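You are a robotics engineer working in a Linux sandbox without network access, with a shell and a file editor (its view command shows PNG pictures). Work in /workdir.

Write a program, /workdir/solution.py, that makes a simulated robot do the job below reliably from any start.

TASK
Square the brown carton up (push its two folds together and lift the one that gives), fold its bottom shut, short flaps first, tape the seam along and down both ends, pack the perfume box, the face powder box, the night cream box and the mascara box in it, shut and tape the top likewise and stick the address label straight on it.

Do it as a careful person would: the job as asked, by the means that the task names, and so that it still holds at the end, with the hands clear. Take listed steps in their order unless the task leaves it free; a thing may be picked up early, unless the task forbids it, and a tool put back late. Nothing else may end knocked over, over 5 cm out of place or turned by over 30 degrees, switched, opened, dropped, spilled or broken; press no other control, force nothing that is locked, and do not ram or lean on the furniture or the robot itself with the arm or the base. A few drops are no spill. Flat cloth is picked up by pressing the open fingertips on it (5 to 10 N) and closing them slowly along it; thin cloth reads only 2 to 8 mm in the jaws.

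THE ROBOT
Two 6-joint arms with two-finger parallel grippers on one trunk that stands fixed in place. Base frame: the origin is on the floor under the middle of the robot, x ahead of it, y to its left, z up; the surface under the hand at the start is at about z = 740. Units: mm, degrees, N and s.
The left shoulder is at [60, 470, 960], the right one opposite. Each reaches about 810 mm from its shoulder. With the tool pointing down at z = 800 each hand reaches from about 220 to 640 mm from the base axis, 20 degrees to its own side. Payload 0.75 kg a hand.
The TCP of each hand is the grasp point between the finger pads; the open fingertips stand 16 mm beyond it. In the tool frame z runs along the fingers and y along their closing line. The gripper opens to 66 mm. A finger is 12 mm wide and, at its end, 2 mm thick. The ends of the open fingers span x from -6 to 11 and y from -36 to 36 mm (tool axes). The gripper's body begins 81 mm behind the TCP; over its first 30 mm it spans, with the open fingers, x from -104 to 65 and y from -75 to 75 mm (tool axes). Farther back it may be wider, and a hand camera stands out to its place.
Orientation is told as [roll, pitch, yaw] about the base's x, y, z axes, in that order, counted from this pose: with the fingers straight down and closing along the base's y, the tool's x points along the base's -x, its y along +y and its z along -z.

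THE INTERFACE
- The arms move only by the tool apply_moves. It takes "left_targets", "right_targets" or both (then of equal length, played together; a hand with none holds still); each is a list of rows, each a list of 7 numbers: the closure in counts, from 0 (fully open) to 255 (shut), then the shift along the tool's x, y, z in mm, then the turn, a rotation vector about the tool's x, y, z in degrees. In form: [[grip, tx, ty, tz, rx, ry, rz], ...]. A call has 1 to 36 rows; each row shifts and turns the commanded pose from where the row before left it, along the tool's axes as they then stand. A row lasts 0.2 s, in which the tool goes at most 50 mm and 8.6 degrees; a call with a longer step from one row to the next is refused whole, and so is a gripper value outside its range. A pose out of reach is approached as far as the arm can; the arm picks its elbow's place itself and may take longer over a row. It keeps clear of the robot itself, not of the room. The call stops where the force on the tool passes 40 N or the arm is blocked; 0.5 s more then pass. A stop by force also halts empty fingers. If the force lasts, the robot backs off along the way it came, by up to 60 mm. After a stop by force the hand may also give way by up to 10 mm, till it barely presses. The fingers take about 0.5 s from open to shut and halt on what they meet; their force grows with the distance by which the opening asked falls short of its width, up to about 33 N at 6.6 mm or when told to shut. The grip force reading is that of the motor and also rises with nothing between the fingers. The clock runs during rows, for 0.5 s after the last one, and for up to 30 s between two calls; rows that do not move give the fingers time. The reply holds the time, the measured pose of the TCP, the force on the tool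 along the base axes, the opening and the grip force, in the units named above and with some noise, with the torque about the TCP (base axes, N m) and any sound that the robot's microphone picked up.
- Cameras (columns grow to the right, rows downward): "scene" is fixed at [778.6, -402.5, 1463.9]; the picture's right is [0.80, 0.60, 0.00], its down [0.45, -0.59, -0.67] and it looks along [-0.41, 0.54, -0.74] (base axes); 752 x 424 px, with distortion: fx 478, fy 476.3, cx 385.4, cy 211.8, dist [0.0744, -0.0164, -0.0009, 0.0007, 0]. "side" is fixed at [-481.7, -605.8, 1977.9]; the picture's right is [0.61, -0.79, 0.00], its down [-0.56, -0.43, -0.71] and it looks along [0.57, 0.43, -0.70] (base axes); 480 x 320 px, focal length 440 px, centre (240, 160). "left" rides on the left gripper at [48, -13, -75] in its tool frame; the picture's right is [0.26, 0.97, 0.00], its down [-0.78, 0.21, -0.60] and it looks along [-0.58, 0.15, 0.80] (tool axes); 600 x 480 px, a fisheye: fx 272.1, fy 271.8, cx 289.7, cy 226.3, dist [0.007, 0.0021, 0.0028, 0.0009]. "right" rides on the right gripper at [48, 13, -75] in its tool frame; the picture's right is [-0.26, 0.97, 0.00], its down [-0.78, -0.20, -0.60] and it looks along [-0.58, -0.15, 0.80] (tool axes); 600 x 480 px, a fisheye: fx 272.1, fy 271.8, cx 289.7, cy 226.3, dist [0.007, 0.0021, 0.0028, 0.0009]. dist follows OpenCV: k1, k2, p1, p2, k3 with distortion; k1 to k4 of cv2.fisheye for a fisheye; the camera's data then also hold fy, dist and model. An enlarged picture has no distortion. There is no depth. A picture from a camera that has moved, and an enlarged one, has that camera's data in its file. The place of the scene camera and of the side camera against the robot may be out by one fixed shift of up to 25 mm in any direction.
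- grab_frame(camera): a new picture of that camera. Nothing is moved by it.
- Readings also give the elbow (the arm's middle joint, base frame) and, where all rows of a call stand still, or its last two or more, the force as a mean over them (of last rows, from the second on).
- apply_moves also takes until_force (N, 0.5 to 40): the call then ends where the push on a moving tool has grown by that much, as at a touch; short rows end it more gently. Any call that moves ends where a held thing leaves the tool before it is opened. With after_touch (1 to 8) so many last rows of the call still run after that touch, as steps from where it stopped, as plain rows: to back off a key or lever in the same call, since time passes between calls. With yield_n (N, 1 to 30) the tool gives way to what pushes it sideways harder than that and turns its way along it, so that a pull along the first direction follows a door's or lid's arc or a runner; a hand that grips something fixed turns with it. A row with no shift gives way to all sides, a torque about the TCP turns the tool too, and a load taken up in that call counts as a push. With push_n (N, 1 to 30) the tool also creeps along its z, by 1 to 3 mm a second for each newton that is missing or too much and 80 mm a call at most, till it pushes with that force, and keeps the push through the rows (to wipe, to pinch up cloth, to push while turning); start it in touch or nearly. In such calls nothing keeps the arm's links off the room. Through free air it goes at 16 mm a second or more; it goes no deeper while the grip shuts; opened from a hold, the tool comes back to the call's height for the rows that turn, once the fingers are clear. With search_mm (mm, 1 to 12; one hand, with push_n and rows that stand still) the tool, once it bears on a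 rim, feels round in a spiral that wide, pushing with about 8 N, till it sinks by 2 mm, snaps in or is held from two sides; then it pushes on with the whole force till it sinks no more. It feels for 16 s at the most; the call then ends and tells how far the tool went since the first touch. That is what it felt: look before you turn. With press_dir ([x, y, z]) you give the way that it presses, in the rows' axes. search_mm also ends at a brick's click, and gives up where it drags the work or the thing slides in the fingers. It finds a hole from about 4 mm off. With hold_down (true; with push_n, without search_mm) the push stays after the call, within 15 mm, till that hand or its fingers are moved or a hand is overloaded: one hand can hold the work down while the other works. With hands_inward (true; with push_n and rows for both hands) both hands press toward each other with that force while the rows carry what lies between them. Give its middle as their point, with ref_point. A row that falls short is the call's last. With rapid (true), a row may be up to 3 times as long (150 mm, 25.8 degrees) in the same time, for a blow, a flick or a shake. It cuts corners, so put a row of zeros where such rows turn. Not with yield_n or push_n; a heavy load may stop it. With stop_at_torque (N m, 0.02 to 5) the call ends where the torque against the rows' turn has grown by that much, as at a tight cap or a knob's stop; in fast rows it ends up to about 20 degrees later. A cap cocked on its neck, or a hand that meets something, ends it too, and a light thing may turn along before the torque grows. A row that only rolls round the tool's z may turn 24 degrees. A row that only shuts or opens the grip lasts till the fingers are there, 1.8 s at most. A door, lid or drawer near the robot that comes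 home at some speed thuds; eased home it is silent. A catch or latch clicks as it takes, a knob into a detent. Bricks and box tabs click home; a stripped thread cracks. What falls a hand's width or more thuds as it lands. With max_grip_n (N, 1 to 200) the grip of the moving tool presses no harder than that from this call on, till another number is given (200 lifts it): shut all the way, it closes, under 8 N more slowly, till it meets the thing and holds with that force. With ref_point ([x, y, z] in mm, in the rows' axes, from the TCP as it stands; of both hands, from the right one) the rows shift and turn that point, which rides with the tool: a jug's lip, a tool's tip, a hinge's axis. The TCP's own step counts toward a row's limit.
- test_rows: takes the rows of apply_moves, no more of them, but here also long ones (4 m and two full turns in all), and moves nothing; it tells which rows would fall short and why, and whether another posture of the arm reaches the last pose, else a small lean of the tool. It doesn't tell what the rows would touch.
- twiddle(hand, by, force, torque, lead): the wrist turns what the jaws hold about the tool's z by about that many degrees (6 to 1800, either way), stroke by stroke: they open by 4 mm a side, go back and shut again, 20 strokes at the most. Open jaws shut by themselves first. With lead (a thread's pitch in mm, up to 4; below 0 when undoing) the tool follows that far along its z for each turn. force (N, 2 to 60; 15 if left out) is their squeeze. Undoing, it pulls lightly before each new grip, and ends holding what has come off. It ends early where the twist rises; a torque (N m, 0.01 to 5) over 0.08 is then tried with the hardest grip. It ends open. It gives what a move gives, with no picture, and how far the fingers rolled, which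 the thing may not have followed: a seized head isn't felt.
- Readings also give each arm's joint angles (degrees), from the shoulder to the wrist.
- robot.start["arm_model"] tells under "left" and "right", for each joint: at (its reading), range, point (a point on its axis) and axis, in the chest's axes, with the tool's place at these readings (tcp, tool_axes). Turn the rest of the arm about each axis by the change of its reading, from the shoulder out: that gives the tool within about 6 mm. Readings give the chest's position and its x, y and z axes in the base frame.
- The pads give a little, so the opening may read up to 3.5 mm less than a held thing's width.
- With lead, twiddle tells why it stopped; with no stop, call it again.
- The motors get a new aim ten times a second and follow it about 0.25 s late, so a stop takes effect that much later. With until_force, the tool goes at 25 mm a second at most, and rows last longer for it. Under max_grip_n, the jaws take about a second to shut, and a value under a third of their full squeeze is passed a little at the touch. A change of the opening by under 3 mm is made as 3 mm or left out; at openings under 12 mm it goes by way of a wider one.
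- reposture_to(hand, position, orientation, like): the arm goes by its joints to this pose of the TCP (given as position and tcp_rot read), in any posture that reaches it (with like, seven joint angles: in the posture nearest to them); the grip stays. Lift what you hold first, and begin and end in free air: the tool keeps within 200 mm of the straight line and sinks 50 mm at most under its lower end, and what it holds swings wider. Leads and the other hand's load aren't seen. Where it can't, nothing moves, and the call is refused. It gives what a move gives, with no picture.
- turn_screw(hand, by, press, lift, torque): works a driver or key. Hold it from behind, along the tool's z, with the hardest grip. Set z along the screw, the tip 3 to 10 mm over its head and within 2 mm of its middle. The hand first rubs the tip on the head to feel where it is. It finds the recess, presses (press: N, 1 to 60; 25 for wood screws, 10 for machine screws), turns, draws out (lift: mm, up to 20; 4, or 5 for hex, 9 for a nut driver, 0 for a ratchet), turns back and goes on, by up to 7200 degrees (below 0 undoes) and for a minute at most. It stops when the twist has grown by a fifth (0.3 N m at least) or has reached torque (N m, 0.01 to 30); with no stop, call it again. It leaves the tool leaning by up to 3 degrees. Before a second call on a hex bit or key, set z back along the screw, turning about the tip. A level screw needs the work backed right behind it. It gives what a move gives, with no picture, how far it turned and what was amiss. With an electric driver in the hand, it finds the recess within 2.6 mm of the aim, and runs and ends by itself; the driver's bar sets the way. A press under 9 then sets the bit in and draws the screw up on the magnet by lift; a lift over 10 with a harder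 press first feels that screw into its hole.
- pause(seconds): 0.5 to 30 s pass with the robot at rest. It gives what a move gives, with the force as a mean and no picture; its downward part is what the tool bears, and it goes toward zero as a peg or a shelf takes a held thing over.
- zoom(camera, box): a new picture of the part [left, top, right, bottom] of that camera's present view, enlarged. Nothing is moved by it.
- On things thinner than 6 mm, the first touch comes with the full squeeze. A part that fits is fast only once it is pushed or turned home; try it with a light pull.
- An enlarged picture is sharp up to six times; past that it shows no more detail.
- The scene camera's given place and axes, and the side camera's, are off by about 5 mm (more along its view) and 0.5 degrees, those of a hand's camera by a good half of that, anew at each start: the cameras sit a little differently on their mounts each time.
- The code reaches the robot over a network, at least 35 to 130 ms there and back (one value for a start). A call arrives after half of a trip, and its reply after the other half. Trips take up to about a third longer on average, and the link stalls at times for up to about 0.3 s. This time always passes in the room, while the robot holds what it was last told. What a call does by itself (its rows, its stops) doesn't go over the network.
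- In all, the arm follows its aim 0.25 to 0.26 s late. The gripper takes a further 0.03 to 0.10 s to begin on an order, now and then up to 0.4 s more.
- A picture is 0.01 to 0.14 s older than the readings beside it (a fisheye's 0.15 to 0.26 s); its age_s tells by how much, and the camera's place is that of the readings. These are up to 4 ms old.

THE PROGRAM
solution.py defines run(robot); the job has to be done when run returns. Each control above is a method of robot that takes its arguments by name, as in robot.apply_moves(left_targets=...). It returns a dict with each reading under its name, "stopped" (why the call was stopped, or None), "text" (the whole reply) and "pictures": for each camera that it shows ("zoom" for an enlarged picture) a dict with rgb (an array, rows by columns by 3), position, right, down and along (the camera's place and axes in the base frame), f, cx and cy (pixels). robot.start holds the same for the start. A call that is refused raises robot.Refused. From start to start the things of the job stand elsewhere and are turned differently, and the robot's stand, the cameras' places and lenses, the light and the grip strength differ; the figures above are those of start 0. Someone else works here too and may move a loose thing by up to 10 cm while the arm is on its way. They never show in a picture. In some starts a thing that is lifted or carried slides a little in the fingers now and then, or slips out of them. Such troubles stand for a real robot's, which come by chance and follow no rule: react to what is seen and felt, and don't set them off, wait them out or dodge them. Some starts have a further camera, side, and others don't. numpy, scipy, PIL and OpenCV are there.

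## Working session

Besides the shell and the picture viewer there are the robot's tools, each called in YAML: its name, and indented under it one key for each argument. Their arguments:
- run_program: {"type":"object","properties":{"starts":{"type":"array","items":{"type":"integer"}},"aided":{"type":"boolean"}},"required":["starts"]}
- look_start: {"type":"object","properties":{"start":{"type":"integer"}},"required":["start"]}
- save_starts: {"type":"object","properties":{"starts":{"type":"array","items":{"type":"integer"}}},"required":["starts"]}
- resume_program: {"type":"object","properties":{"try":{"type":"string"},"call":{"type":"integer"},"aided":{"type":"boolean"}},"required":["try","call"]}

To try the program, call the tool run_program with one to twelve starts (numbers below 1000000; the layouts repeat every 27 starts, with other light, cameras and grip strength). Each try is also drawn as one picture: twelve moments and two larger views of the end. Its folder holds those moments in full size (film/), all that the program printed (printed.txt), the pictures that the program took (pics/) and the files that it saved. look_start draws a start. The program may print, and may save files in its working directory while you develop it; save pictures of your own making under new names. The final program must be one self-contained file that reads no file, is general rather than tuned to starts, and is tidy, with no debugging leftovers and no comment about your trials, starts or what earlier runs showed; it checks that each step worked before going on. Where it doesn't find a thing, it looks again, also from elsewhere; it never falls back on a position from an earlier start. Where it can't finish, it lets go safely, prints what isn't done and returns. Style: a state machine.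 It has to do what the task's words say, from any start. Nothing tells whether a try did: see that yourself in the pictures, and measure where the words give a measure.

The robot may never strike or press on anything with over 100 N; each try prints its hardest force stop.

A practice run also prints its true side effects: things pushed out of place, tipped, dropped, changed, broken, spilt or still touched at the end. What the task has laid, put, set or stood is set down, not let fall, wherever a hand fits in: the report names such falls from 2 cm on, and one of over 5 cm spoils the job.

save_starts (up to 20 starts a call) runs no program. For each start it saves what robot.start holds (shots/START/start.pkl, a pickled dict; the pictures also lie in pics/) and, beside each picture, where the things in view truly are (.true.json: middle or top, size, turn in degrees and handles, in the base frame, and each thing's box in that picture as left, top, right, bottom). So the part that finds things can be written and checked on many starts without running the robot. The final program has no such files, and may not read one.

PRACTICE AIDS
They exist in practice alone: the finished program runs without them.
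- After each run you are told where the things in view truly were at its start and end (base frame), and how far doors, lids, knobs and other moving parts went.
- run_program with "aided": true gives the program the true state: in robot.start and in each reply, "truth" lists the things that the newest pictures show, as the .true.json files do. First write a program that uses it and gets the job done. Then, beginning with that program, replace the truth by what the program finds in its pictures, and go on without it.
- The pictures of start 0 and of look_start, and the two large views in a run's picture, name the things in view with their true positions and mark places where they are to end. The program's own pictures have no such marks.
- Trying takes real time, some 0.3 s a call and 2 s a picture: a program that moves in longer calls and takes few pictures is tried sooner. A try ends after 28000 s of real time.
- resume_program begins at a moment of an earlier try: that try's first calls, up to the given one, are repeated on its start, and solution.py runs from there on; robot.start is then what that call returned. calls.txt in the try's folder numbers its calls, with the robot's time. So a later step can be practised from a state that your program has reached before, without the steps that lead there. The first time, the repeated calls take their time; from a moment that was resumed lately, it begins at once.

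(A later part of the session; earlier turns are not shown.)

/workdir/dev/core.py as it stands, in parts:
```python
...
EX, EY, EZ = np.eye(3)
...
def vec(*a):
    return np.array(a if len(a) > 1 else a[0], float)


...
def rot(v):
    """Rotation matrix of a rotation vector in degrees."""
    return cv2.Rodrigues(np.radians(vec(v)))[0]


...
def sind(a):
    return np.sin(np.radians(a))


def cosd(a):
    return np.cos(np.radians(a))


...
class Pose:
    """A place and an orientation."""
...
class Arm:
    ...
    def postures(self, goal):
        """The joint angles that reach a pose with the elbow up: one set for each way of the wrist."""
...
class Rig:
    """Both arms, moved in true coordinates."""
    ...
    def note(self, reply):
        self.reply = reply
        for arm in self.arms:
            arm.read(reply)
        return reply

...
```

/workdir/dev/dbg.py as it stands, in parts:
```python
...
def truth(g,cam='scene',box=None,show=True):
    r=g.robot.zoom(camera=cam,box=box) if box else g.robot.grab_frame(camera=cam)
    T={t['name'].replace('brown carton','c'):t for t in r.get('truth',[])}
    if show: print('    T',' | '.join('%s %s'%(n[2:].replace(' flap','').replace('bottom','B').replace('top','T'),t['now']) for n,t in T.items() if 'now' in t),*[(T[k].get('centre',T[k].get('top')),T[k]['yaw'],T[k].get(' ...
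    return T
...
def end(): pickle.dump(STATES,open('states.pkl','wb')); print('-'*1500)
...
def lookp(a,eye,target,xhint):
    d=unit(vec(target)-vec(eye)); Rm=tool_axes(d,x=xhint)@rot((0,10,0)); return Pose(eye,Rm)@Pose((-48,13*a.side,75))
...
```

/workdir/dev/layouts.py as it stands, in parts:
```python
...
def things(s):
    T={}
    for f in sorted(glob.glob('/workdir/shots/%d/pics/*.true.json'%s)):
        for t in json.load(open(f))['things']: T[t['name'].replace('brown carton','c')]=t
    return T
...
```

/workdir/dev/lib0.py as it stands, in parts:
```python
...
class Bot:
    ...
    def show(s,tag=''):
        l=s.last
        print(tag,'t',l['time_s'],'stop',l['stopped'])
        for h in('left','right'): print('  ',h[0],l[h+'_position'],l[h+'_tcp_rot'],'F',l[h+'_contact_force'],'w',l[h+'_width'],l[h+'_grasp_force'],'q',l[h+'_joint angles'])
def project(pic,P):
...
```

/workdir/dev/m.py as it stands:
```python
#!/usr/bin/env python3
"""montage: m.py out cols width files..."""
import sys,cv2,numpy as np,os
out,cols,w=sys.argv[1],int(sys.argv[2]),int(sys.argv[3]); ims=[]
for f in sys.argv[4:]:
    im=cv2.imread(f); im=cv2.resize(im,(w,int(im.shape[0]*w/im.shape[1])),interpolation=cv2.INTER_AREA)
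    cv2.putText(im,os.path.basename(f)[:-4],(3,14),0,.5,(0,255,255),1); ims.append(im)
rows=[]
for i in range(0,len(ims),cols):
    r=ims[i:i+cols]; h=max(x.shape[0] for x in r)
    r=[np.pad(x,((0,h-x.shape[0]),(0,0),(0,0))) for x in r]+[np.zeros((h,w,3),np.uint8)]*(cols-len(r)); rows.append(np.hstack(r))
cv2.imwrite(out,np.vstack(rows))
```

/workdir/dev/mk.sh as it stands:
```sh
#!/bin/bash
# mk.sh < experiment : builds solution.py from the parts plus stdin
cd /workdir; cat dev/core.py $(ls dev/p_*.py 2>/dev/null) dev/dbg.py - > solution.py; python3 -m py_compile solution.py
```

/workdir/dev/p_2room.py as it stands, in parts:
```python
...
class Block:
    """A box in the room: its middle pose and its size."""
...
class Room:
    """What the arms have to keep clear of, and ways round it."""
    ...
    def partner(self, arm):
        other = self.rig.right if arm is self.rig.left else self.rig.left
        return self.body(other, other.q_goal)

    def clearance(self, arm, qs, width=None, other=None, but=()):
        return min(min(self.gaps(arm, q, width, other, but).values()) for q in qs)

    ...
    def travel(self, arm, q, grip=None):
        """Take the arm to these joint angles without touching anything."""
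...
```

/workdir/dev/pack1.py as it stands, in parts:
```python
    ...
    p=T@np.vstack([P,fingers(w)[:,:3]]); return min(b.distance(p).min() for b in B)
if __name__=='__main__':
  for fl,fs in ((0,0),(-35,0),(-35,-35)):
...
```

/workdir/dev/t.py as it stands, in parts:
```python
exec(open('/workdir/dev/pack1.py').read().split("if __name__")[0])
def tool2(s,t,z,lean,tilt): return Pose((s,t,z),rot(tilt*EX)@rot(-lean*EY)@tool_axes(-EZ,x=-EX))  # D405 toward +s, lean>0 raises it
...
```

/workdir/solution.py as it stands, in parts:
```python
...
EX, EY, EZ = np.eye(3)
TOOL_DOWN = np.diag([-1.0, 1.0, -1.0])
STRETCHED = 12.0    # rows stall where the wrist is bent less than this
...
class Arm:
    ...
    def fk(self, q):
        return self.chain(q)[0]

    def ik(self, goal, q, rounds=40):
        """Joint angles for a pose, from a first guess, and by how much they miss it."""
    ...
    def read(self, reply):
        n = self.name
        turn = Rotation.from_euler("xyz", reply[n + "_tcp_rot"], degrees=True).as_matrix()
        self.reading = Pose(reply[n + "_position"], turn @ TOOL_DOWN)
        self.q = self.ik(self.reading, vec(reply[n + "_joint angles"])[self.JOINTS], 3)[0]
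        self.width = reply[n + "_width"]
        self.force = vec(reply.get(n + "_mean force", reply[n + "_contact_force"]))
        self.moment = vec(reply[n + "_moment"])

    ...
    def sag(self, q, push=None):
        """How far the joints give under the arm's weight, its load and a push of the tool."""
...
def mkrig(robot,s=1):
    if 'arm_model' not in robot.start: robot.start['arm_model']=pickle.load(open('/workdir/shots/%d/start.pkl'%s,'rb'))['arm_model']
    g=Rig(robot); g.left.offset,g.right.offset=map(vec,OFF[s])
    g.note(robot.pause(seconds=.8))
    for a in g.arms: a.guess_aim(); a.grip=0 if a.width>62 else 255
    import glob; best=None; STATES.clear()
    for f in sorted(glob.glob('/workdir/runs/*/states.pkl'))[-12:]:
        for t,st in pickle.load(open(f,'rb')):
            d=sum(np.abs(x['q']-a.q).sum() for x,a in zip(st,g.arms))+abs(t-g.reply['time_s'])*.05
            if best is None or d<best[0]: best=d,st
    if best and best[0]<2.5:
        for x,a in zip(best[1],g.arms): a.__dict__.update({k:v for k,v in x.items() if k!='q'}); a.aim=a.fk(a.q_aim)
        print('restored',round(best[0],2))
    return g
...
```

View /workdir/v/layouts.png

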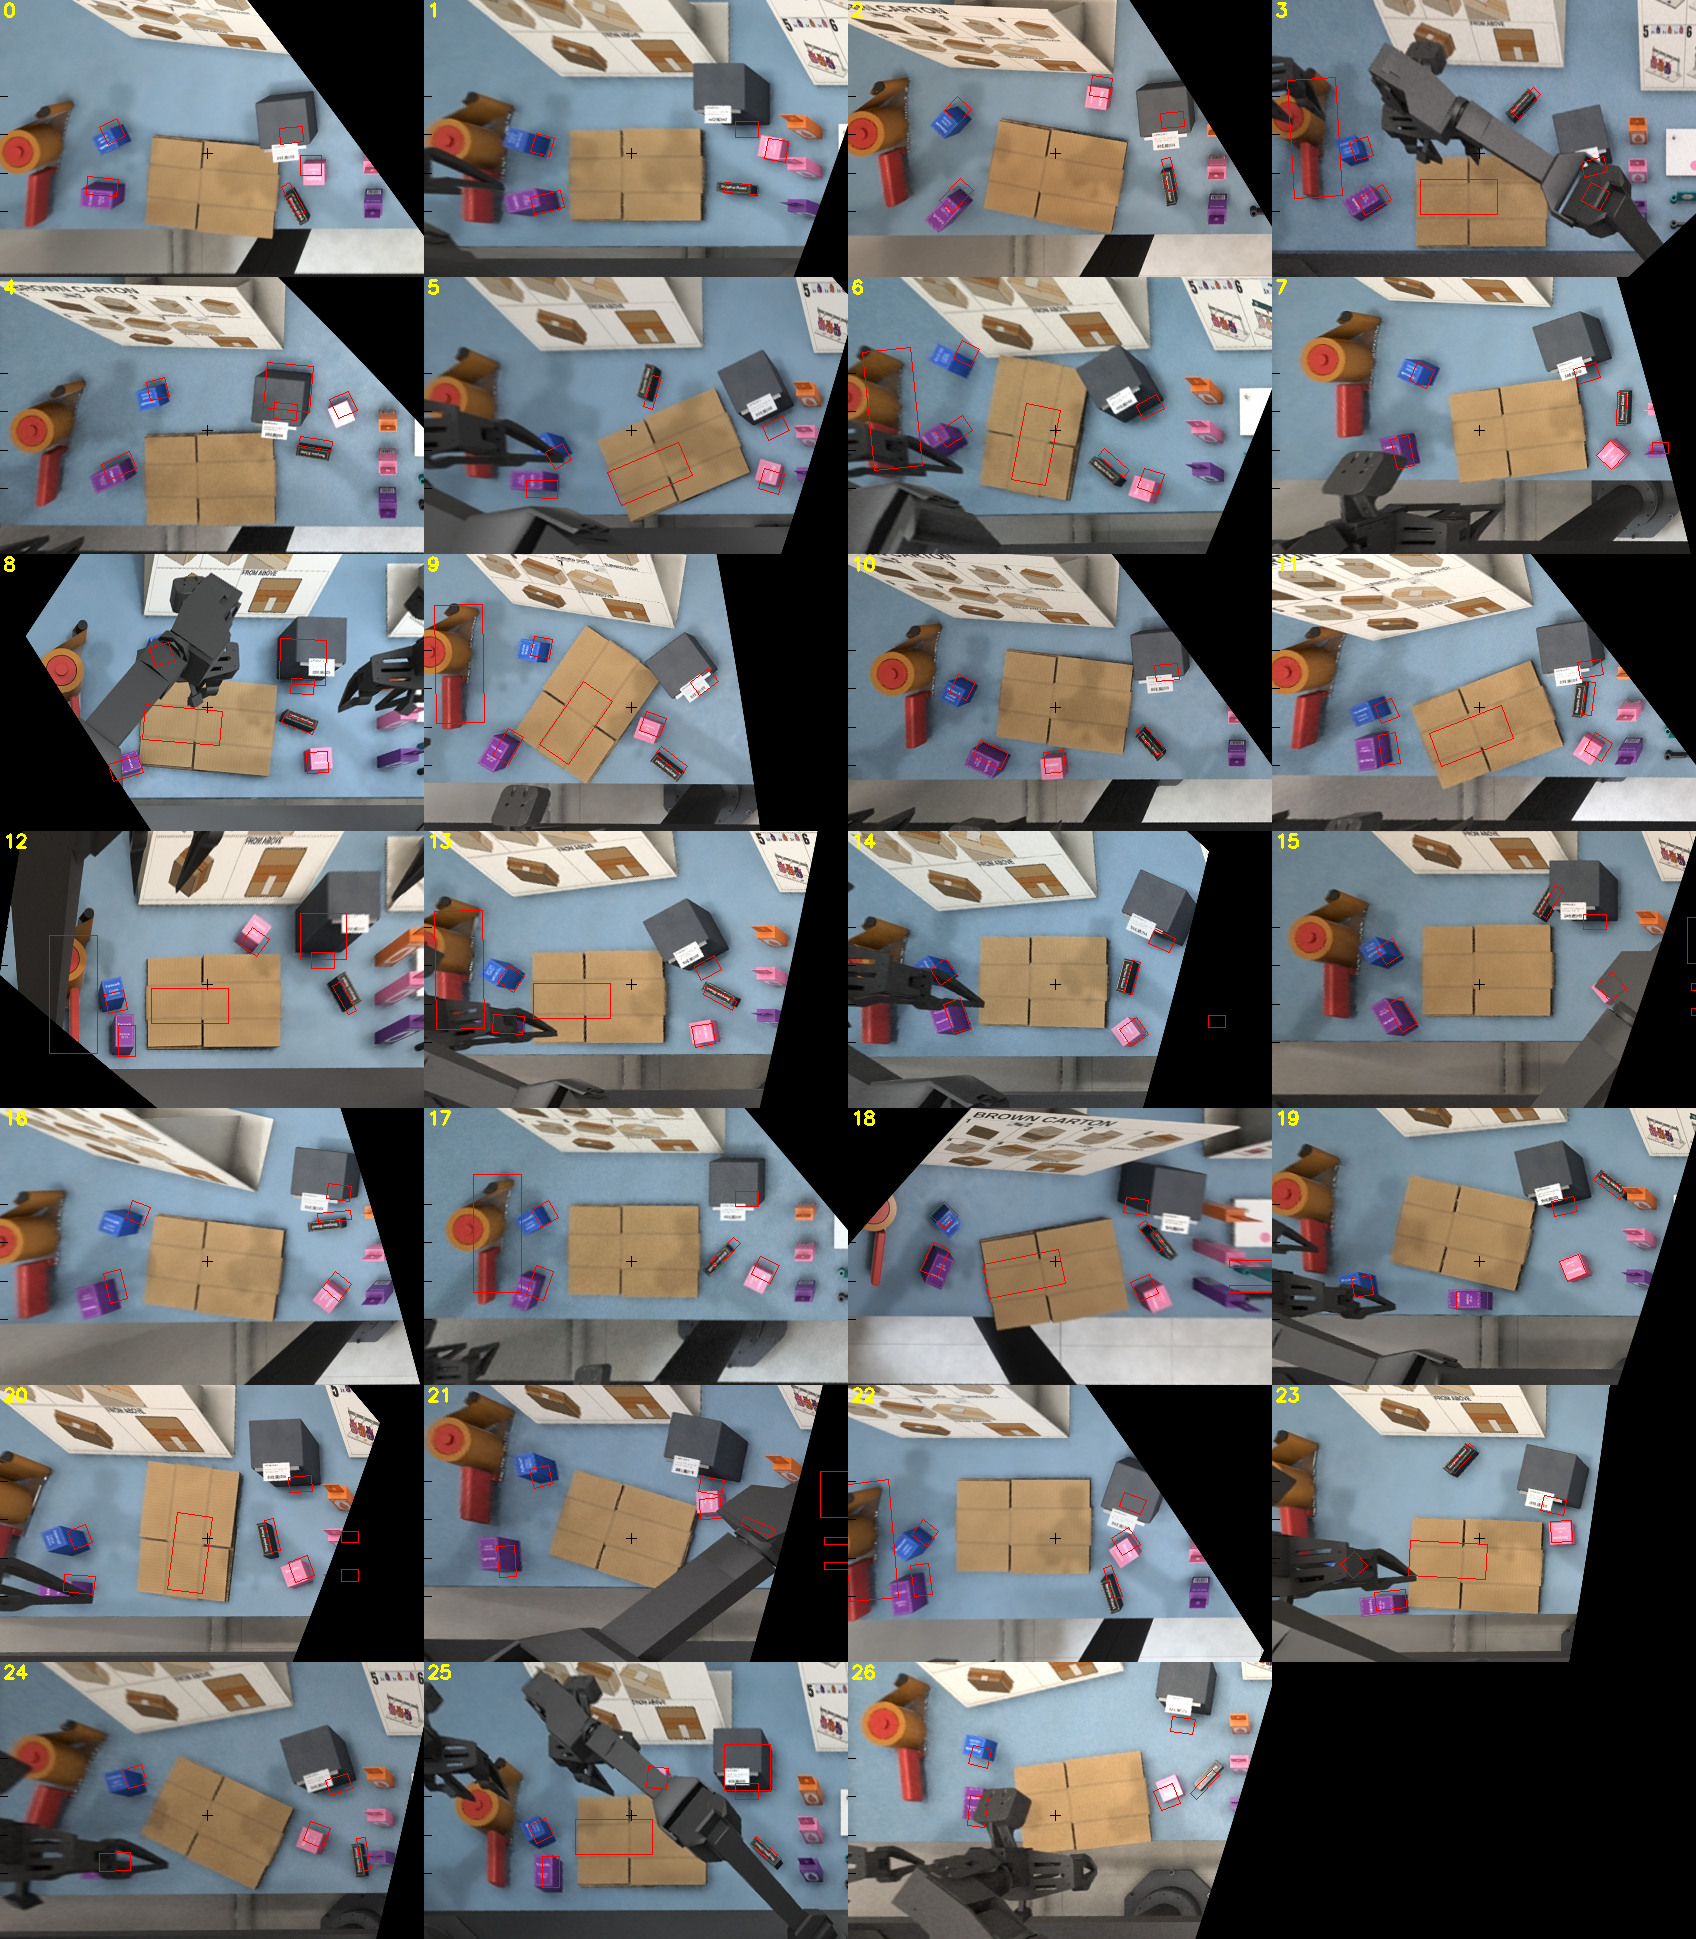

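```bash
cd /workdir; dev/mk.sh <<'E'
def run(robot):
  try:
    g=Rig(robot); room=Room(g); rnd=np.random.default_rng(int(abs(g.left.q).sum()*10))
    room.blocks['low']=Block(Pose((700,0,790)),(1000,3000,100)); room.blocks['poster']=Block(Pose((880,0,900)),(400,3000,400))
    T=truth(g,'scene',None,0); T.update({t['name'].replace('brown carton','c'):t for t in robot.start['truth']})
    c=(vec(T['c left wall']['centre'])*140+vec(T['c back wall']['centre'])*200)/340
    out={'start':{k:v for k,v in robot.start.items() if k!='pictures'},'views':[],'scene':robot.start['pictures']['scene']}
    PARK=vec(0,-20,100,0,80,0)
    def shot(a):
        g.note(robot.pause(seconds=.5)); r=g.note(robot.grab_frame(camera=a.name))
        out['views'].append(dict(arm=a.name,q=a.q.copy(),q_aim=a.q_aim.copy(),lag=a.lag.copy(),reading=(a.reading.p,a.reading.R),pic=r['pictures'][a.name],truth=r.get('truth'),width=a.width,other=[b.q.copy() for b in g.arms if b is not a][0]))
    for a in g.arms: room.travel(a,PARK,0); shot(a)
    for a in g.arms:
        qs=[]
        while len(qs)<15:
            tilt,az=rnd.uniform(0,50),rnd.uniform(-180,180); d=vec(sind(tilt)*cosd(az),sind(tilt)*sind(az),cosd(tilt))
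            P=lookp(a,c+d*rnd.uniform(270,360),c,rot(rnd.uniform(-180,180)*EZ)@EX)
            for q in a.postures(P):
                if abs(q[4])>25 and np.all(np.abs(q[[3,5]])<165) and q[4]<118 and q[4]>-95 and q[1]<50 and room.clearance(a,[q],66,room.partner(a))>40 and (q[4]>0 or rnd.random()<.3): qs.append(q); break
        qs.sort(key=lambda q:(q[4]<0,q[3]))
        for q in qs:
            try: room.travel(a,q); shot(a)
            except Trouble as e: print(e)
        room.travel(a,PARK)
    out['scene2']=robot.grab_frame(camera='scene')['pictures']['scene']
    pickle.dump(out,open('cal.pkl','wb'))
  finally: end()
E
```

```text
(no output)
```

run_program:
  starts: [1,4,26]
  aided: true

```text
start 1: the program crashed; ended at 5 s after 4 calls; force stops 0; side effects: none; picture: runs/071_start1/film.png
truly, at the start (base frame, mm): perfume box middle [323.0, 280.0, 757.0], turned 13.0 degrees; brown carton inside top [355.0, 105.0, 813.0], turned -90.0 degrees; face powder box middle [459.0, -317.0, 752.0], turned -10.0 degrees; night cream box middle [473.0, 291.0, 758.0], turned 164.0 degrees; mascara box middle [359.0, -225.0, 751.0], turned 175.0 degrees; address label middle [513.0, -240.0, 815.0], turned -90.0 degrees; brown carton left bottom flap middle [318.0, 135.0, 748.0], turned to 0.0 degrees (shut 90.0, open 0.0); brown carton front bottom flap middle [314.0, 105.0, 742.0], turned to 0.0 degrees (shut 90.0, open 0.0); brown carton left wall middle [395.0, 135.0, 748.0], turned to 2.0 degrees (shut 90.0, open 0.0); brown carton back bottom flap middle [314.0, -35.0, 751.0], turned to 0.0 degrees (shut 90.0, open 0.0); brown carton right bottom flap middle [318.0, -65.0, 744.0], turned to -0.0 degrees (shut 90.0, open 0.0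); brown carton left top flap middle [472.0, 135.0, 748.0], turned to 0.0 degrees (shut 90.0, open 0.0); brown carton front top flap middle [476.0, 105.0, 742.0], turned to 0.0 degrees (shut 90.0, open 0.0); brown carton back wall middle [395.0, -35.0, 751.0], turned to 178.0 degrees (shut 90.0, open 0.0); brown carton right wall middle [395.0, -65.0, 744.0], turned to 2.0 degrees (shut 90.0, open 0.0); brown carton back top flap middle [476.0, -35.0, 751.0], turned to 0.0 degrees (shut 90.0, open 0.0)
truly, at the end (base frame, mm): brown carton middle [395.0, 105.0, 742.0], turned -90.0 degrees; perfume box middle [323.0, 280.0, 757.0], turned 13.0 degrees; brown carton inside top [355.0, 105.0, 813.0], turned -90.0 degrees; face powder box middle [459.0, -317.0, 752.0], turned -10.0 degrees; night cream box middle [473.0, 291.0, 758.0], turned 164.0 degrees; mascara box middle [359.0, -225.0, 751.0], turned 175.0 degrees; address label middle [513.0, -240.0, 815.0], turned -90.0 degrees; brown carton back bottom flap middle [314.0, -35.0, 751.0], turned to 0.0 degrees (shut 90.0, open 0.0); brown carton right bottom flap middle [318.0, -65.0, 744.0], turned to -0.0 degrees (shut 90.0, open 0.0); brown carton back wall middle [395.0, -35.0, 751.0], turned to 178.0 degrees (shut 90.0, open 0.0); brown carton right wall middle [395.0, -65.0, 744.0], turned to 2.0 degrees (shut 90.0, open 0.0); red tape gun middle [424.0, 410.0, 769.0], turned 0.0 degrees; brown carton right top flap middle [472.0, -65.0, 744.0], turned to -0.0 degrees (shut 90.0, open 0.0); brown carton back top flap middle [476.0, -35.0, 751.0], turned to 0.0 degrees (shut 90.0, open 0.0); brown carton front bottom flap middle [314.0, 105.0, 742.0], turned to 0.0 degrees (shut 90.0, open 0.0); brown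 carton left bottom flap middle [318.0, 135.0, 748.0], turned to 0.0 degrees (shut 90.0, open 0.0)
truly, parts that move: brown carton left bottom flap turns from 90 (shut) to 0 (open) degrees: 0 at the start, 0 to 0 on the way, 0 at the end; brown carton front bottom flap turns from 90 (shut) to 0 (open) degrees: 0 at the start, 0 to 0 on the way, 0 at the end; brown carton left wall turns from 90 (shut) to 0 (open) degrees: 2 at the start, 2 to 2 on the way, 2 at the end; brown carton back bottom flap turns from 90 (shut) to 0 (open) degrees: 0 at the start, 0 to 0 on the way, 0 at the end; brown carton right bottom flap turns from 90 (shut) to 0 (open) degrees: -0 at the start, -0 to -0 on the way, -0 at the end; brown carton left top flap turns from 90 (shut) to 0 (open) degrees: 0 at the start, 0 to 0 on the way, 0 at the end; brown carton front top flap turns from 90 (shut) to 0 (open) degrees: 0 at the start, 0 to 0 on the way, 0 at the end; brown carton back wall turns from 90 (shut) to 0 (open) degrees: 178 at the start, 178 to 178 on the way, 178 at the end
--------------------------------------------------------------------------------------------------------------------------------------------------------------------------------------------------------------------------------------------------------------------------------------------------------------------------------------------------------------------------------------------------------------------------------------------------------------------------------------------------------------------------------------------------------------------------------------------------------------------------------------------------------------------------------------------------------------------------------------------------------------------------------------------------------------------------------------------------------------------------------------------------------------------------------------------------------------------------------------------------------------------------------------------------------------------------------------------------------------------------------------------------------------------------------------------------------------------------------------------------------------------------------------------------------------------------------------------------
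Traceback (most recent call last):
  File "solution.py", line 724, in run
    for a in g.arms: room.travel(a,PARK,0); shot(a)
                                            ~~~~^^^
  File "solution.py", line 722, in shot
    g.note(robot.pause(seconds=.5)); r=g.note(robot.grab_frame(camera=a.name))
                                       ~~~~~~^^^^^^^^^^^^^^^^^^^^^^^^^^^^^^^^^
  File "solution.py", line 700, in note
    HEARD.extend(l for l in reply['text'].split('\n') if not l.startswith(('left','right','chest','time','stops so'))); _note(self,reply)
                                                                                                                        ~~~~~^^^^^^^^^^^^
  File "solution.py", line 278, in note
    arm.read(reply)
    ~~~~~~~~^^^^^^^
  File "solution.py", line 189, in read
    turn = Rotation.from_euler("xyz", reply[n + "_tcp_rot"], degrees=True).as_matrix()
                                      ~~~~~^^^^^^^^^^^^^^^^
KeyError: 'left_tcp_rot'

start 4: the program crashed; ended at 4 s after 4 calls; force stops 0; side effects: none; picture: runs/071_start4/film.png
truly, at the start (base frame, mm): perfume box middle [358.0, 291.0, 757.0], turned -156.0 degrees; brown carton inside top [301.0, 117.0, 813.0], turned -88.0 degrees; face powder box middle [517.0, -293.0, 752.0], turned -156.0 degrees; night cream box middle [558.0, 190.0, 758.0], turned 104.0 degrees; mascara box middle [417.0, -221.0, 751.0], turned -9.0 degrees; address label middle [500.0, -143.0, 815.0], turned -95.0 degrees; brown carton left wall middle [339.0, 149.0, 748.0], turned to 2.0 degrees (shut 90.0, open 0.0); brown carton left top flap middle [417.0, 151.0, 748.0], turned to 0.0 degrees (shut 90.0, open 0.0); brown carton front top flap middle [422.0, 121.0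, 742.0], turned to 0.0 degrees (shut 90.0, open 0.0); brown carton left bottom flap middle [262.0, 146.0, 748.0], turned to 0.0 degrees (shut 90.0, open 0.0); brown carton right wall middle [346.0, -52.0, 744.0], turned to 2.0 degrees (shut 90.0, open 0.0); brown carton back wall middle [345.0, -21.0, 751.0], turned to 178.0 degrees (shut 90.0, open 0.0); brown carton front bottom flap middle [259.0, 116.0, 742.0], turned to 0.0 degrees (shut 90.0, open 0.0); brown carton back bottom flap middle [264.0, -24.0, 751.0], turned to 0.0 degrees (shut 90.0, open 0.0); brown carton back top flap middle [427.0, -18.0, 751.0], turned to 0.0 degrees (shut 90.0, open 0.0); label feeder middle [563.0, -149.0, 777.0], turned -95.0 degrees
truly, at the end (base frame, mm): brown carton middle [340.0, 119.0, 742.0], turned -88.0 degrees; perfume box middle [358.0, 291.0, 757.0], turned -156.0 degrees; brown carton inside top [301.0, 117.0, 813.0], turned -88.0 degrees; face powder box middle [517.0, -293.0, 752.0], turned -156.0 degrees; night cream box middle [558.0, 190.0, 758.0], turned 104.0 degrees; mascara box middle [417.0, -221.0, 751.0], turned -9.0 degrees; address label middle [500.0, -143.0, 815.0], turned -95.0 degrees; brown carton right wall middle [346.0, -52.0, 744.0], turned to 2.0 degrees (shut 90.0, open 0.0); brown carton back wall middle [345.0, -21.0, 751.0], turned to 178.0 degrees (shut 90.0, open 0.0); brown carton back bottom flap middle [264.0, -24.0, 751.0], turned to 0.0 degrees (shut 90.0, open 0.0); brown carton back top flap middle [427.0, -18.0, 751.0], turned to 0.0 degrees (shut 90.0, open 0.0); label feeder middle [563.0, -149.0, 777.0], turned -95.0 degrees; brown carton front bottom flap middle [259.0, 116.0, 742.0], turned to 0.0 degrees (shut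 90.0, open 0.0); brown carton front top flap middle [422.0, 121.0, 742.0], turned to 0.0 degrees (shut 90.0, open 0.0); brown carton left wall middle [339.0, 149.0, 748.0], turned to 2.0 degrees (shut 90.0, open 0.0); red tape gun middle [449.0, 452.0, 769.0], turned -5.0 degrees
truly, parts that move: brown carton left wall turns from 90 (shut) to 0 (open) degrees: 2 at the start, 2 to 2 on the way, 2 at the end; brown carton left top flap turns from 90 (shut) to 0 (open) degrees: 0 at the start, 0 to 0 on the way, 0 at the end; brown carton front top flap turns from 90 (shut) to 0 (open) degrees: 0 at the start, 0 to 0 on the way, 0 at the end; brown carton left bottom flap turns from 90 (shut) to 0 (open) degrees: 0 at the start, 0 to 0 on the way, 0 at the end; brown carton right wall turns from 90 (shut) to 0 (open) degrees: 2 at the start, 2 to 2 on the way, 2 at the end; brown carton back wall turns from 90 (shut) to 0 (open) degrees: 178 at the start, 178 to 178 on the way, 178 at the end; brown carton front bottom flap turns from 90 (shut) to 0 (open) degrees: 0 at the start, 0 to 0 on the way, 0 at the end; brown carton back bottom flap turns from 90 (shut) to 0 (open) degrees: 0 at the start, 0 to 0 on the way, 0 at the end
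--------------------------------------------------------------------------------------------------------------------------------------------------------------------------------------------------------------------------------------------------------------------------------------------------------------------------------------------------------------------------------------------------------------------------------------------------------------------------------------------------------------------------------------------------------------------------------------------------------------------------------------------------------------------------------------------------------------------------------------------------------------------------------------------------------------------------------------------------------------------------------------------------------------------------------------------------------------------------------------------------------------------------------------------------------------------------------------------------------------------------------------------------------------------------------------------------------------------------------------------------------------------------------------------------------------------------------------------------
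Traceback (most recent call last):
  File "solution.py", line 724, in run
    for a in g.arms: room.travel(a,PARK,0); shot(a)
                                            ~~~~^^^
  File "solution.py", line 722, in shot
    g.note(robot.pause(seconds=.5)); r=g.note(robot.grab_frame(camera=a.name))
                                       ~~~~~~^^^^^^^^^^^^^^^^^^^^^^^^^^^^^^^^^
  File "solution.py", line 700, in note
    HEARD.extend(l for l in reply['text'].split('\n') if not l.startswith(('left','right','chest','time','stops so'))); _note(self,reply)
                                                                                                                        ~~~~~^^^^^^^^^^^^
  File "solution.py", line 278, in note
    arm.read(reply)
    ~~~~~~~~^^^^^^^
  File "solution.py", line 189, in read
    turn = Rotation.from_euler("xyz", reply[n + "_tcp_rot"], degrees=True).as_matrix()
                                      ~~~~~^^^^^^^^^^^^^^^^
KeyError: 'left_tcp_rot'

start 26: the program crashed; ended at 5 s after 4 calls; force stops 0; side effects: none; picture: runs/071_start26/film.png
truly, at the start (base frame, mm): perfume box middle [461.0, 263.0, 757.0], turned -96.0 degrees; brown carton inside top [413.0, 66.0, 813.0], turned -83.0 degrees; face powder box middle [498.0, -229.0, 752.0], turned 112.0 degrees; night cream box middle [604.0, 256.0, 758.0], turned 77.0 degrees; mascara box middle [531.0, -327.0, 751.0], turned 47.0 degrees; address label middle [685.0, -270.0, 815.0], turned -99.0 degrees; brown carton left bottom flap middle [372.0, 91.0, 748.0], turned to 0.0 degrees (shut 90.0, open 0.0); brown carton front bottom flap middle [372.0, 61.0, 742.0], turned to 0.0 degrees (shut 90.0, open 0.0); brown carton back bottom flap middle [388.0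, -78.0, 751.0], turned to 0.0 degrees (shut 90.0, open 0.0); brown carton right bottom flap middle [395.0, -107.0, 744.0], turned to -0.0 degrees (shut 90.0, open 0.0); brown carton left wall middle [449.0, 100.0, 748.0], turned to 2.0 degrees (shut 90.0, open 0.0); brown carton back wall middle [469.0, -69.0, 751.0], turned to 178.0 degrees (shut 90.0, open 0.0); brown carton right wall middle [472.0, -99.0, 744.0], turned to 2.0 degrees (shut 90.0, open 0.0); brown carton left top flap middle [526.0, 109.0, 748.0], turned to 0.0 degrees (shut 90.0, open 0.0); brown carton front top flap middle [534.0, 80.0, 742.0], turned to 0.0 degrees (shut 90.0, open 0.0); brown carton right top flap middle [549.0, -90.0, 744.0], turned to -0.0 degrees (shut 90.0, open 0.0)
truly, at the end (base frame, mm): brown carton middle [453.0, 70.0, 742.0], turned -83.0 degrees; perfume box middle [461.0, 263.0, 757.0], turned -96.0 degrees; brown carton inside top [413.0, 66.0, 813.0], turned -83.0 degrees; face powder box middle [498.0, -229.0, 752.0], turned 112.0 degrees; night cream box middle [604.0, 256.0, 758.0], turned 77.0 degrees; mascara box middle [531.0, -327.0, 751.0], turned 47.0 degrees; address label middle [685.0, -270.0, 815.0], turned -99.0 degrees; brown carton back bottom flap middle [388.0, -78.0, 751.0], turned to 0.0 degrees (shut 90.0, open 0.0); brown carton right bottom flap middle [395.0, -107.0, 744.0], turned to -0.0 degrees (shut 90.0, open 0.0); brown carton back wall middle [469.0, -69.0, 751.0], turned to 178.0 degrees (shut 90.0, open 0.0); brown carton right wall middle [472.0, -99.0, 744.0], turned to 2.0 degrees (shut 90.0, open 0.0); brown carton front bottom flap middle [372.0, 61.0, 742.0], turned to 0.0 degrees (shut 90.0, open 0.0); brown carton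 right top flap middle [549.0, -90.0, 744.0], turned to -0.0 degrees (shut 90.0, open 0.0); brown carton back top flap middle [550.0, -59.0, 751.0], turned to 0.0 degrees (shut 90.0, open 0.0); purple sponge pack middle [455.0, -410.0, 785.0], turned -90.0 degrees; brown carton left bottom flap middle [372.0, 91.0, 748.0], turned to 0.0 degrees (shut 90.0, open 0.0)
truly, parts that move: brown carton left bottom flap turns from 90 (shut) to 0 (open) degrees: 0 at the start, 0 to 0 on the way, 0 at the end; brown carton front bottom flap turns from 90 (shut) to 0 (open) degrees: 0 at the start, 0 to 0 on the way, 0 at the end; brown carton back bottom flap turns from 90 (shut) to 0 (open) degrees: 0 at the start, 0 to 0 on the way, 0 at the end; brown carton right bottom flap turns from 90 (shut) to 0 (open) degrees: -0 at the start, -0 to -0 on the way, -0 at the end; brown carton left wall turns from 90 (shut) to 0 (open) degrees: 2 at the start, 2 to 2 on the way, 2 at the end; brown carton back wall turns from 90 (shut) to 0 (open) degrees: 178 at the start, 178 to 178 on the way, 178 at the end; brown carton right wall turns from 90 (shut) to 0 (open) degrees: 2 at the start, 2 to 2 on the way, 2 at the end; brown carton left top flap turns from 90 (shut) to 0 (open) degrees: 0 at the start, 0 to 0 on the way, 0 at the end
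--------------------------------------------------------------------------------------------------------------------------------------------------------------------------------------------------------------------------------------------------------------------------------------------------------------------------------------------------------------------------------------------------------------------------------------------------------------------------------------------------------------------------------------------------------------------------------------------------------------------------------------------------------------------------------------------------------------------------------------------------------------------------------------------------------------------------------------------------------------------------------------------------------------------------------------------------------------------------------------------------------------------------------------------------------------------------------------------------------------------------------------------------------------------------------------------------------------------------------------------------------------------------------------------------------------------------------------------------
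Traceback (most recent call last):
  File "solution.py", line 724, in run
    for a in g.arms: room.travel(a,PARK,0); shot(a)
                                            ~~~~^^^
  File "solution.py", line 722, in shot
    g.note(robot.pause(seconds=.5)); r=g.note(robot.grab_frame(camera=a.name))
                                       ~~~~~~^^^^^^^^^^^^^^^^^^^^^^^^^^^^^^^^^
  File "solution.py", line 700, in note
    HEARD.extend(l for l in reply['text'].split('\n') if not l.startswith(('left','right','chest','time','stops so'))); _note(self,reply)
                                                                                                                        ~~~~~^^^^^^^^^^^^
  File "solution.py", line 278, in note
    arm.read(reply)
    ~~~~~~~~^^^^^^^
  File "solution.py", line 189, in read
    turn = Rotation.from_euler("xyz", reply[n + "_tcp_rot"], degrees=True).as_matrix()
                                      ~~~~~^^^^^^^^^^^^^^^^
KeyError: 'left_tcp_rot'
```

```bash
cd /workdir; for d in $(ls -dt runs/*/ | head -3); do echo $d; grep -v '^----' $d/printed.txt | cut -c1-200; done; d=$(ls -d runs/*_start4/ | tail -1); dev/m.py v/a.png 6 320 $(ls $d/pics/*_left.png | head -12)  $(ls $d/pics/*_right.png | head -12)
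```

```text
runs/071_start1/
Traceback (most recent call last):
  File "solution.py", line 724, in run
    for a in g.arms: room.travel(a,PARK,0); shot(a)
                                            ~~~~^^^
  File "solution.py", line 722, in shot
    g.note(robot.pause(seconds=.5)); r=g.note(robot.grab_frame(camera=a.name))
                                       ~~~~~~^^^^^^^^^^^^^^^^^^^^^^^^^^^^^^^^^
  File "solution.py", line 700, in note
    HEARD.extend(l for l in reply['text'].split('\n') if not l.startswith(('left','right','chest','time','stops so'))); _note(self,reply)
                                                                                                                        ~~~~~^^^^^^^^^^^^
  File "solution.py", line 278, in note
    arm.read(reply)
    ~~~~~~~~^^^^^^^
  File "solution.py", line 189, in read
    turn = Rotation.from_euler("xyz", reply[n + "_tcp_rot"], degrees=True).as_matrix()
                                      ~~~~~^^^^^^^^^^^^^^^^
KeyError: 'left_tcp_rot'
runs/071_start26/
Traceback (most recent call last):
  File "solution.py", line 724, in run
    for a in g.arms: room.travel(a,PARK,0); shot(a)
                                            ~~~~^^^
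  File "solution.py", line 722, in shot
    g.note(robot.pause(seconds=.5)); r=g.note(robot.grab_frame(camera=a.name))
                                       ~~~~~~^^^^^^^^^^^^^^^^^^^^^^^^^^^^^^^^^
  File "solution.py", line 700, in note
    HEARD.extend(l for l in reply['text'].split('\n') if not l.startswith(('left','right','chest','time','stops so'))); _note(self,reply)
                                                                                                                        ~~~~~^^^^^^^^^^^^
  File "solution.py", line 278, in note
    arm.read(reply)
    ~~~~~~~~^^^^^^^
  File "solution.py", line 189, in read
    turn = Rotation.from_euler("xyz", reply[n + "_tcp_rot"], degrees=True).as_matrix()
                                      ~~~~~^^^^^^^^^^^^^^^^
KeyError: 'left_tcp_rot'
runs/071_start4/
Traceback (most recent call last):
  File "solution.py", line 724, in run
    for a in g.arms: room.travel(a,PARK,0); shot(a)
                                            ~~~~^^^
  File "solution.py", line 722, in shot
    g.note(robot.pause(seconds=.5)); r=g.note(robot.grab_frame(camera=a.name))
                                       ~~~~~~^^^^^^^^^^^^^^^^^^^^^^^^^^^^^^^^^
  File "solution.py", line 700, in note
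    HEARD.extend(l for l in reply['text'].split('\n') if not l.startswith(('left','right','chest','time','stops so'))); _note(self,reply)
                                                                                                                        ~~~~~^^^^^^^^^^^^
  File "solution.py", line 278, in note
    arm.read(reply)
    ~~~~~~~~^^^^^^^
  File "solution.py", line 189, in read
    turn = Rotation.from_euler("xyz", reply[n + "_tcp_rot"], degrees=True).as_matrix()
                                      ~~~~~^^^^^^^^^^^^^^^^
KeyError: 'left_tcp_rot'
```

View /workdir/v/a.png

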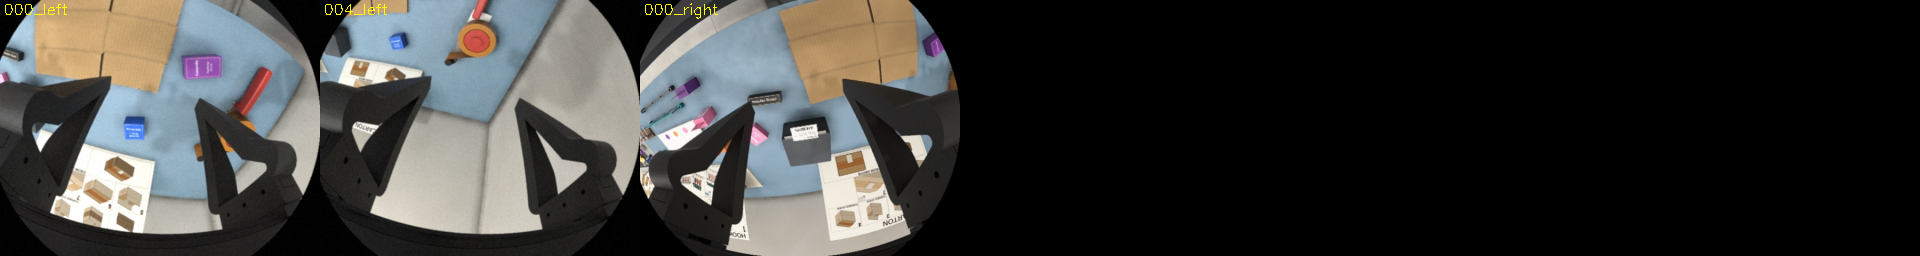

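```bash
cd /workdir; cat > dev/mock.py <<'E'
"""Kinematic stand-in for the robot: catches coding errors and unreachable poses. usage: mock.py START"""
import sys,pickle,json,glob,os,runpy,numpy as np
from scipy.spatial.transform import Rotation
def things(s):
    T={}
    for f in glob.glob('/workdir/shots/%d/pics/*.true.json'%s)+glob.glob('/workdir/runs/*_start%d/pics/00[0-9]_*.true.json'%s):
        for t in json.load(open(f))['things']: T.setdefault(t['name'],t)
    return T
class Mock:
    class Refused(Exception): pass
    def __init__(s,M,n):
        s.M=M; s.start=pickle.load(open('/workdir/shots/%d/start.pkl'%n,'rb')); s.truth=list(things(n).values()); s.start['truth']=s.truth
        s.arms={k:M['Arm'](k,s.start) for k in('left','right')}; s.t=0; s.calls=0; s.pics=0; s.held={k:0 for k in s.arms}
    def reply(s):
        r={'time_s':round(s.t,1),'stopped':None,'text':'','pictures':{}}; s.calls+=1
        for k,a in s.arms.items():
            q=a.q_aim+a.sag(a.q_aim); P=a.fk(q)
            r.update({k+'_position':P.p.tolist(),k+'_tcp_rot':Rotation.from_matrix(P.R@s.M['TOOL_DOWN']).as_euler('xyz',degrees=True).tolist(),k+'_joint angles':np.insert(q,2,0).tolist(),
              k+'_width':max(s.held[k],66*(1-a.grip/255)),k+'_contact_force':[0,0,0],k+'_moment':[0,0,0],k+'_grasp_force':0})
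        return r
    def apply_moves(s,left_targets=None,right_targets=None,**o):
        if left_targets and right_targets: assert len(left_targets)==len(right_targets)
        for k,rows in(('left',left_targets),('right',right_targets)):
            a=s.arms[k]
            for r in rows or []:
                assert len(rows)<=36 and 0<=r[0]<=255 and np.linalg.norm(r[1:4])<=50 and np.linalg.norm(r[4:])<=8.6,r
                a.aim=a.aim@s.M['Pose'](r[1:4],s.M['rot'](r[4:])); a.q_aim,miss=a.ik(a.aim,a.q_aim); a.grip=r[0]
                if miss>2 and not os.environ.get('QUIET'): print('MOCK: row falls short',k,round(miss),a.q_aim.round())
        s.t+=.2*len(left_targets or right_targets)+.6; return s.reply()
    def pause(s,seconds): assert seconds>=.5; s.t+=seconds; return s.reply()
    def reposture_to(s,hand,position,orientation,like):
        a=s.arms[hand]; a.q_aim=np.delete(like,2); a.aim=a.fk(a.q_aim); s.t+=2; return s.reply()
    def grab_frame(s,camera): s.pics+=1; s.calls+=1; return {'pictures':{camera:s.start['pictures'][camera]},'truth':s.truth}
    def zoom(s,camera,box): s.pics+=1; s.calls+=1; return {'pictures':{'zoom':s.start['pictures'][camera]},'truth':s.truth}
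def load():
    M={'__name__':'sol'}; exec(compile(open('/workdir/solution.py').read(),'/workdir/solution.py','exec'),M); M['end']=lambda:None; return M
if __name__=='__main__':
    os.makedirs('/tmp/mock',exist_ok=True); os.chdir('/tmp/mock')
    for n in map(int,sys.argv[1:]):
        M=load(); r=Mock(M,n); M['run'](r); print('mock',n,'time',round(r.t),'calls',r.calls,'pictures',r.pics)
E
sed -i "s/r=g.note(robot.grab_frame(camera=a.name))/r=robot.grab_frame(camera=a.name)/" solution.py; time python3 dev/mock.py 1 4 26
```

```text
mock 1 time 177 calls 106 pictures 34
mock 4 time 177 calls 104 pictures 34
mock 26 time 200 calls 112 pictures 34
real	0m6.003s
user	0m5.907s
sys	0m0.230s
```

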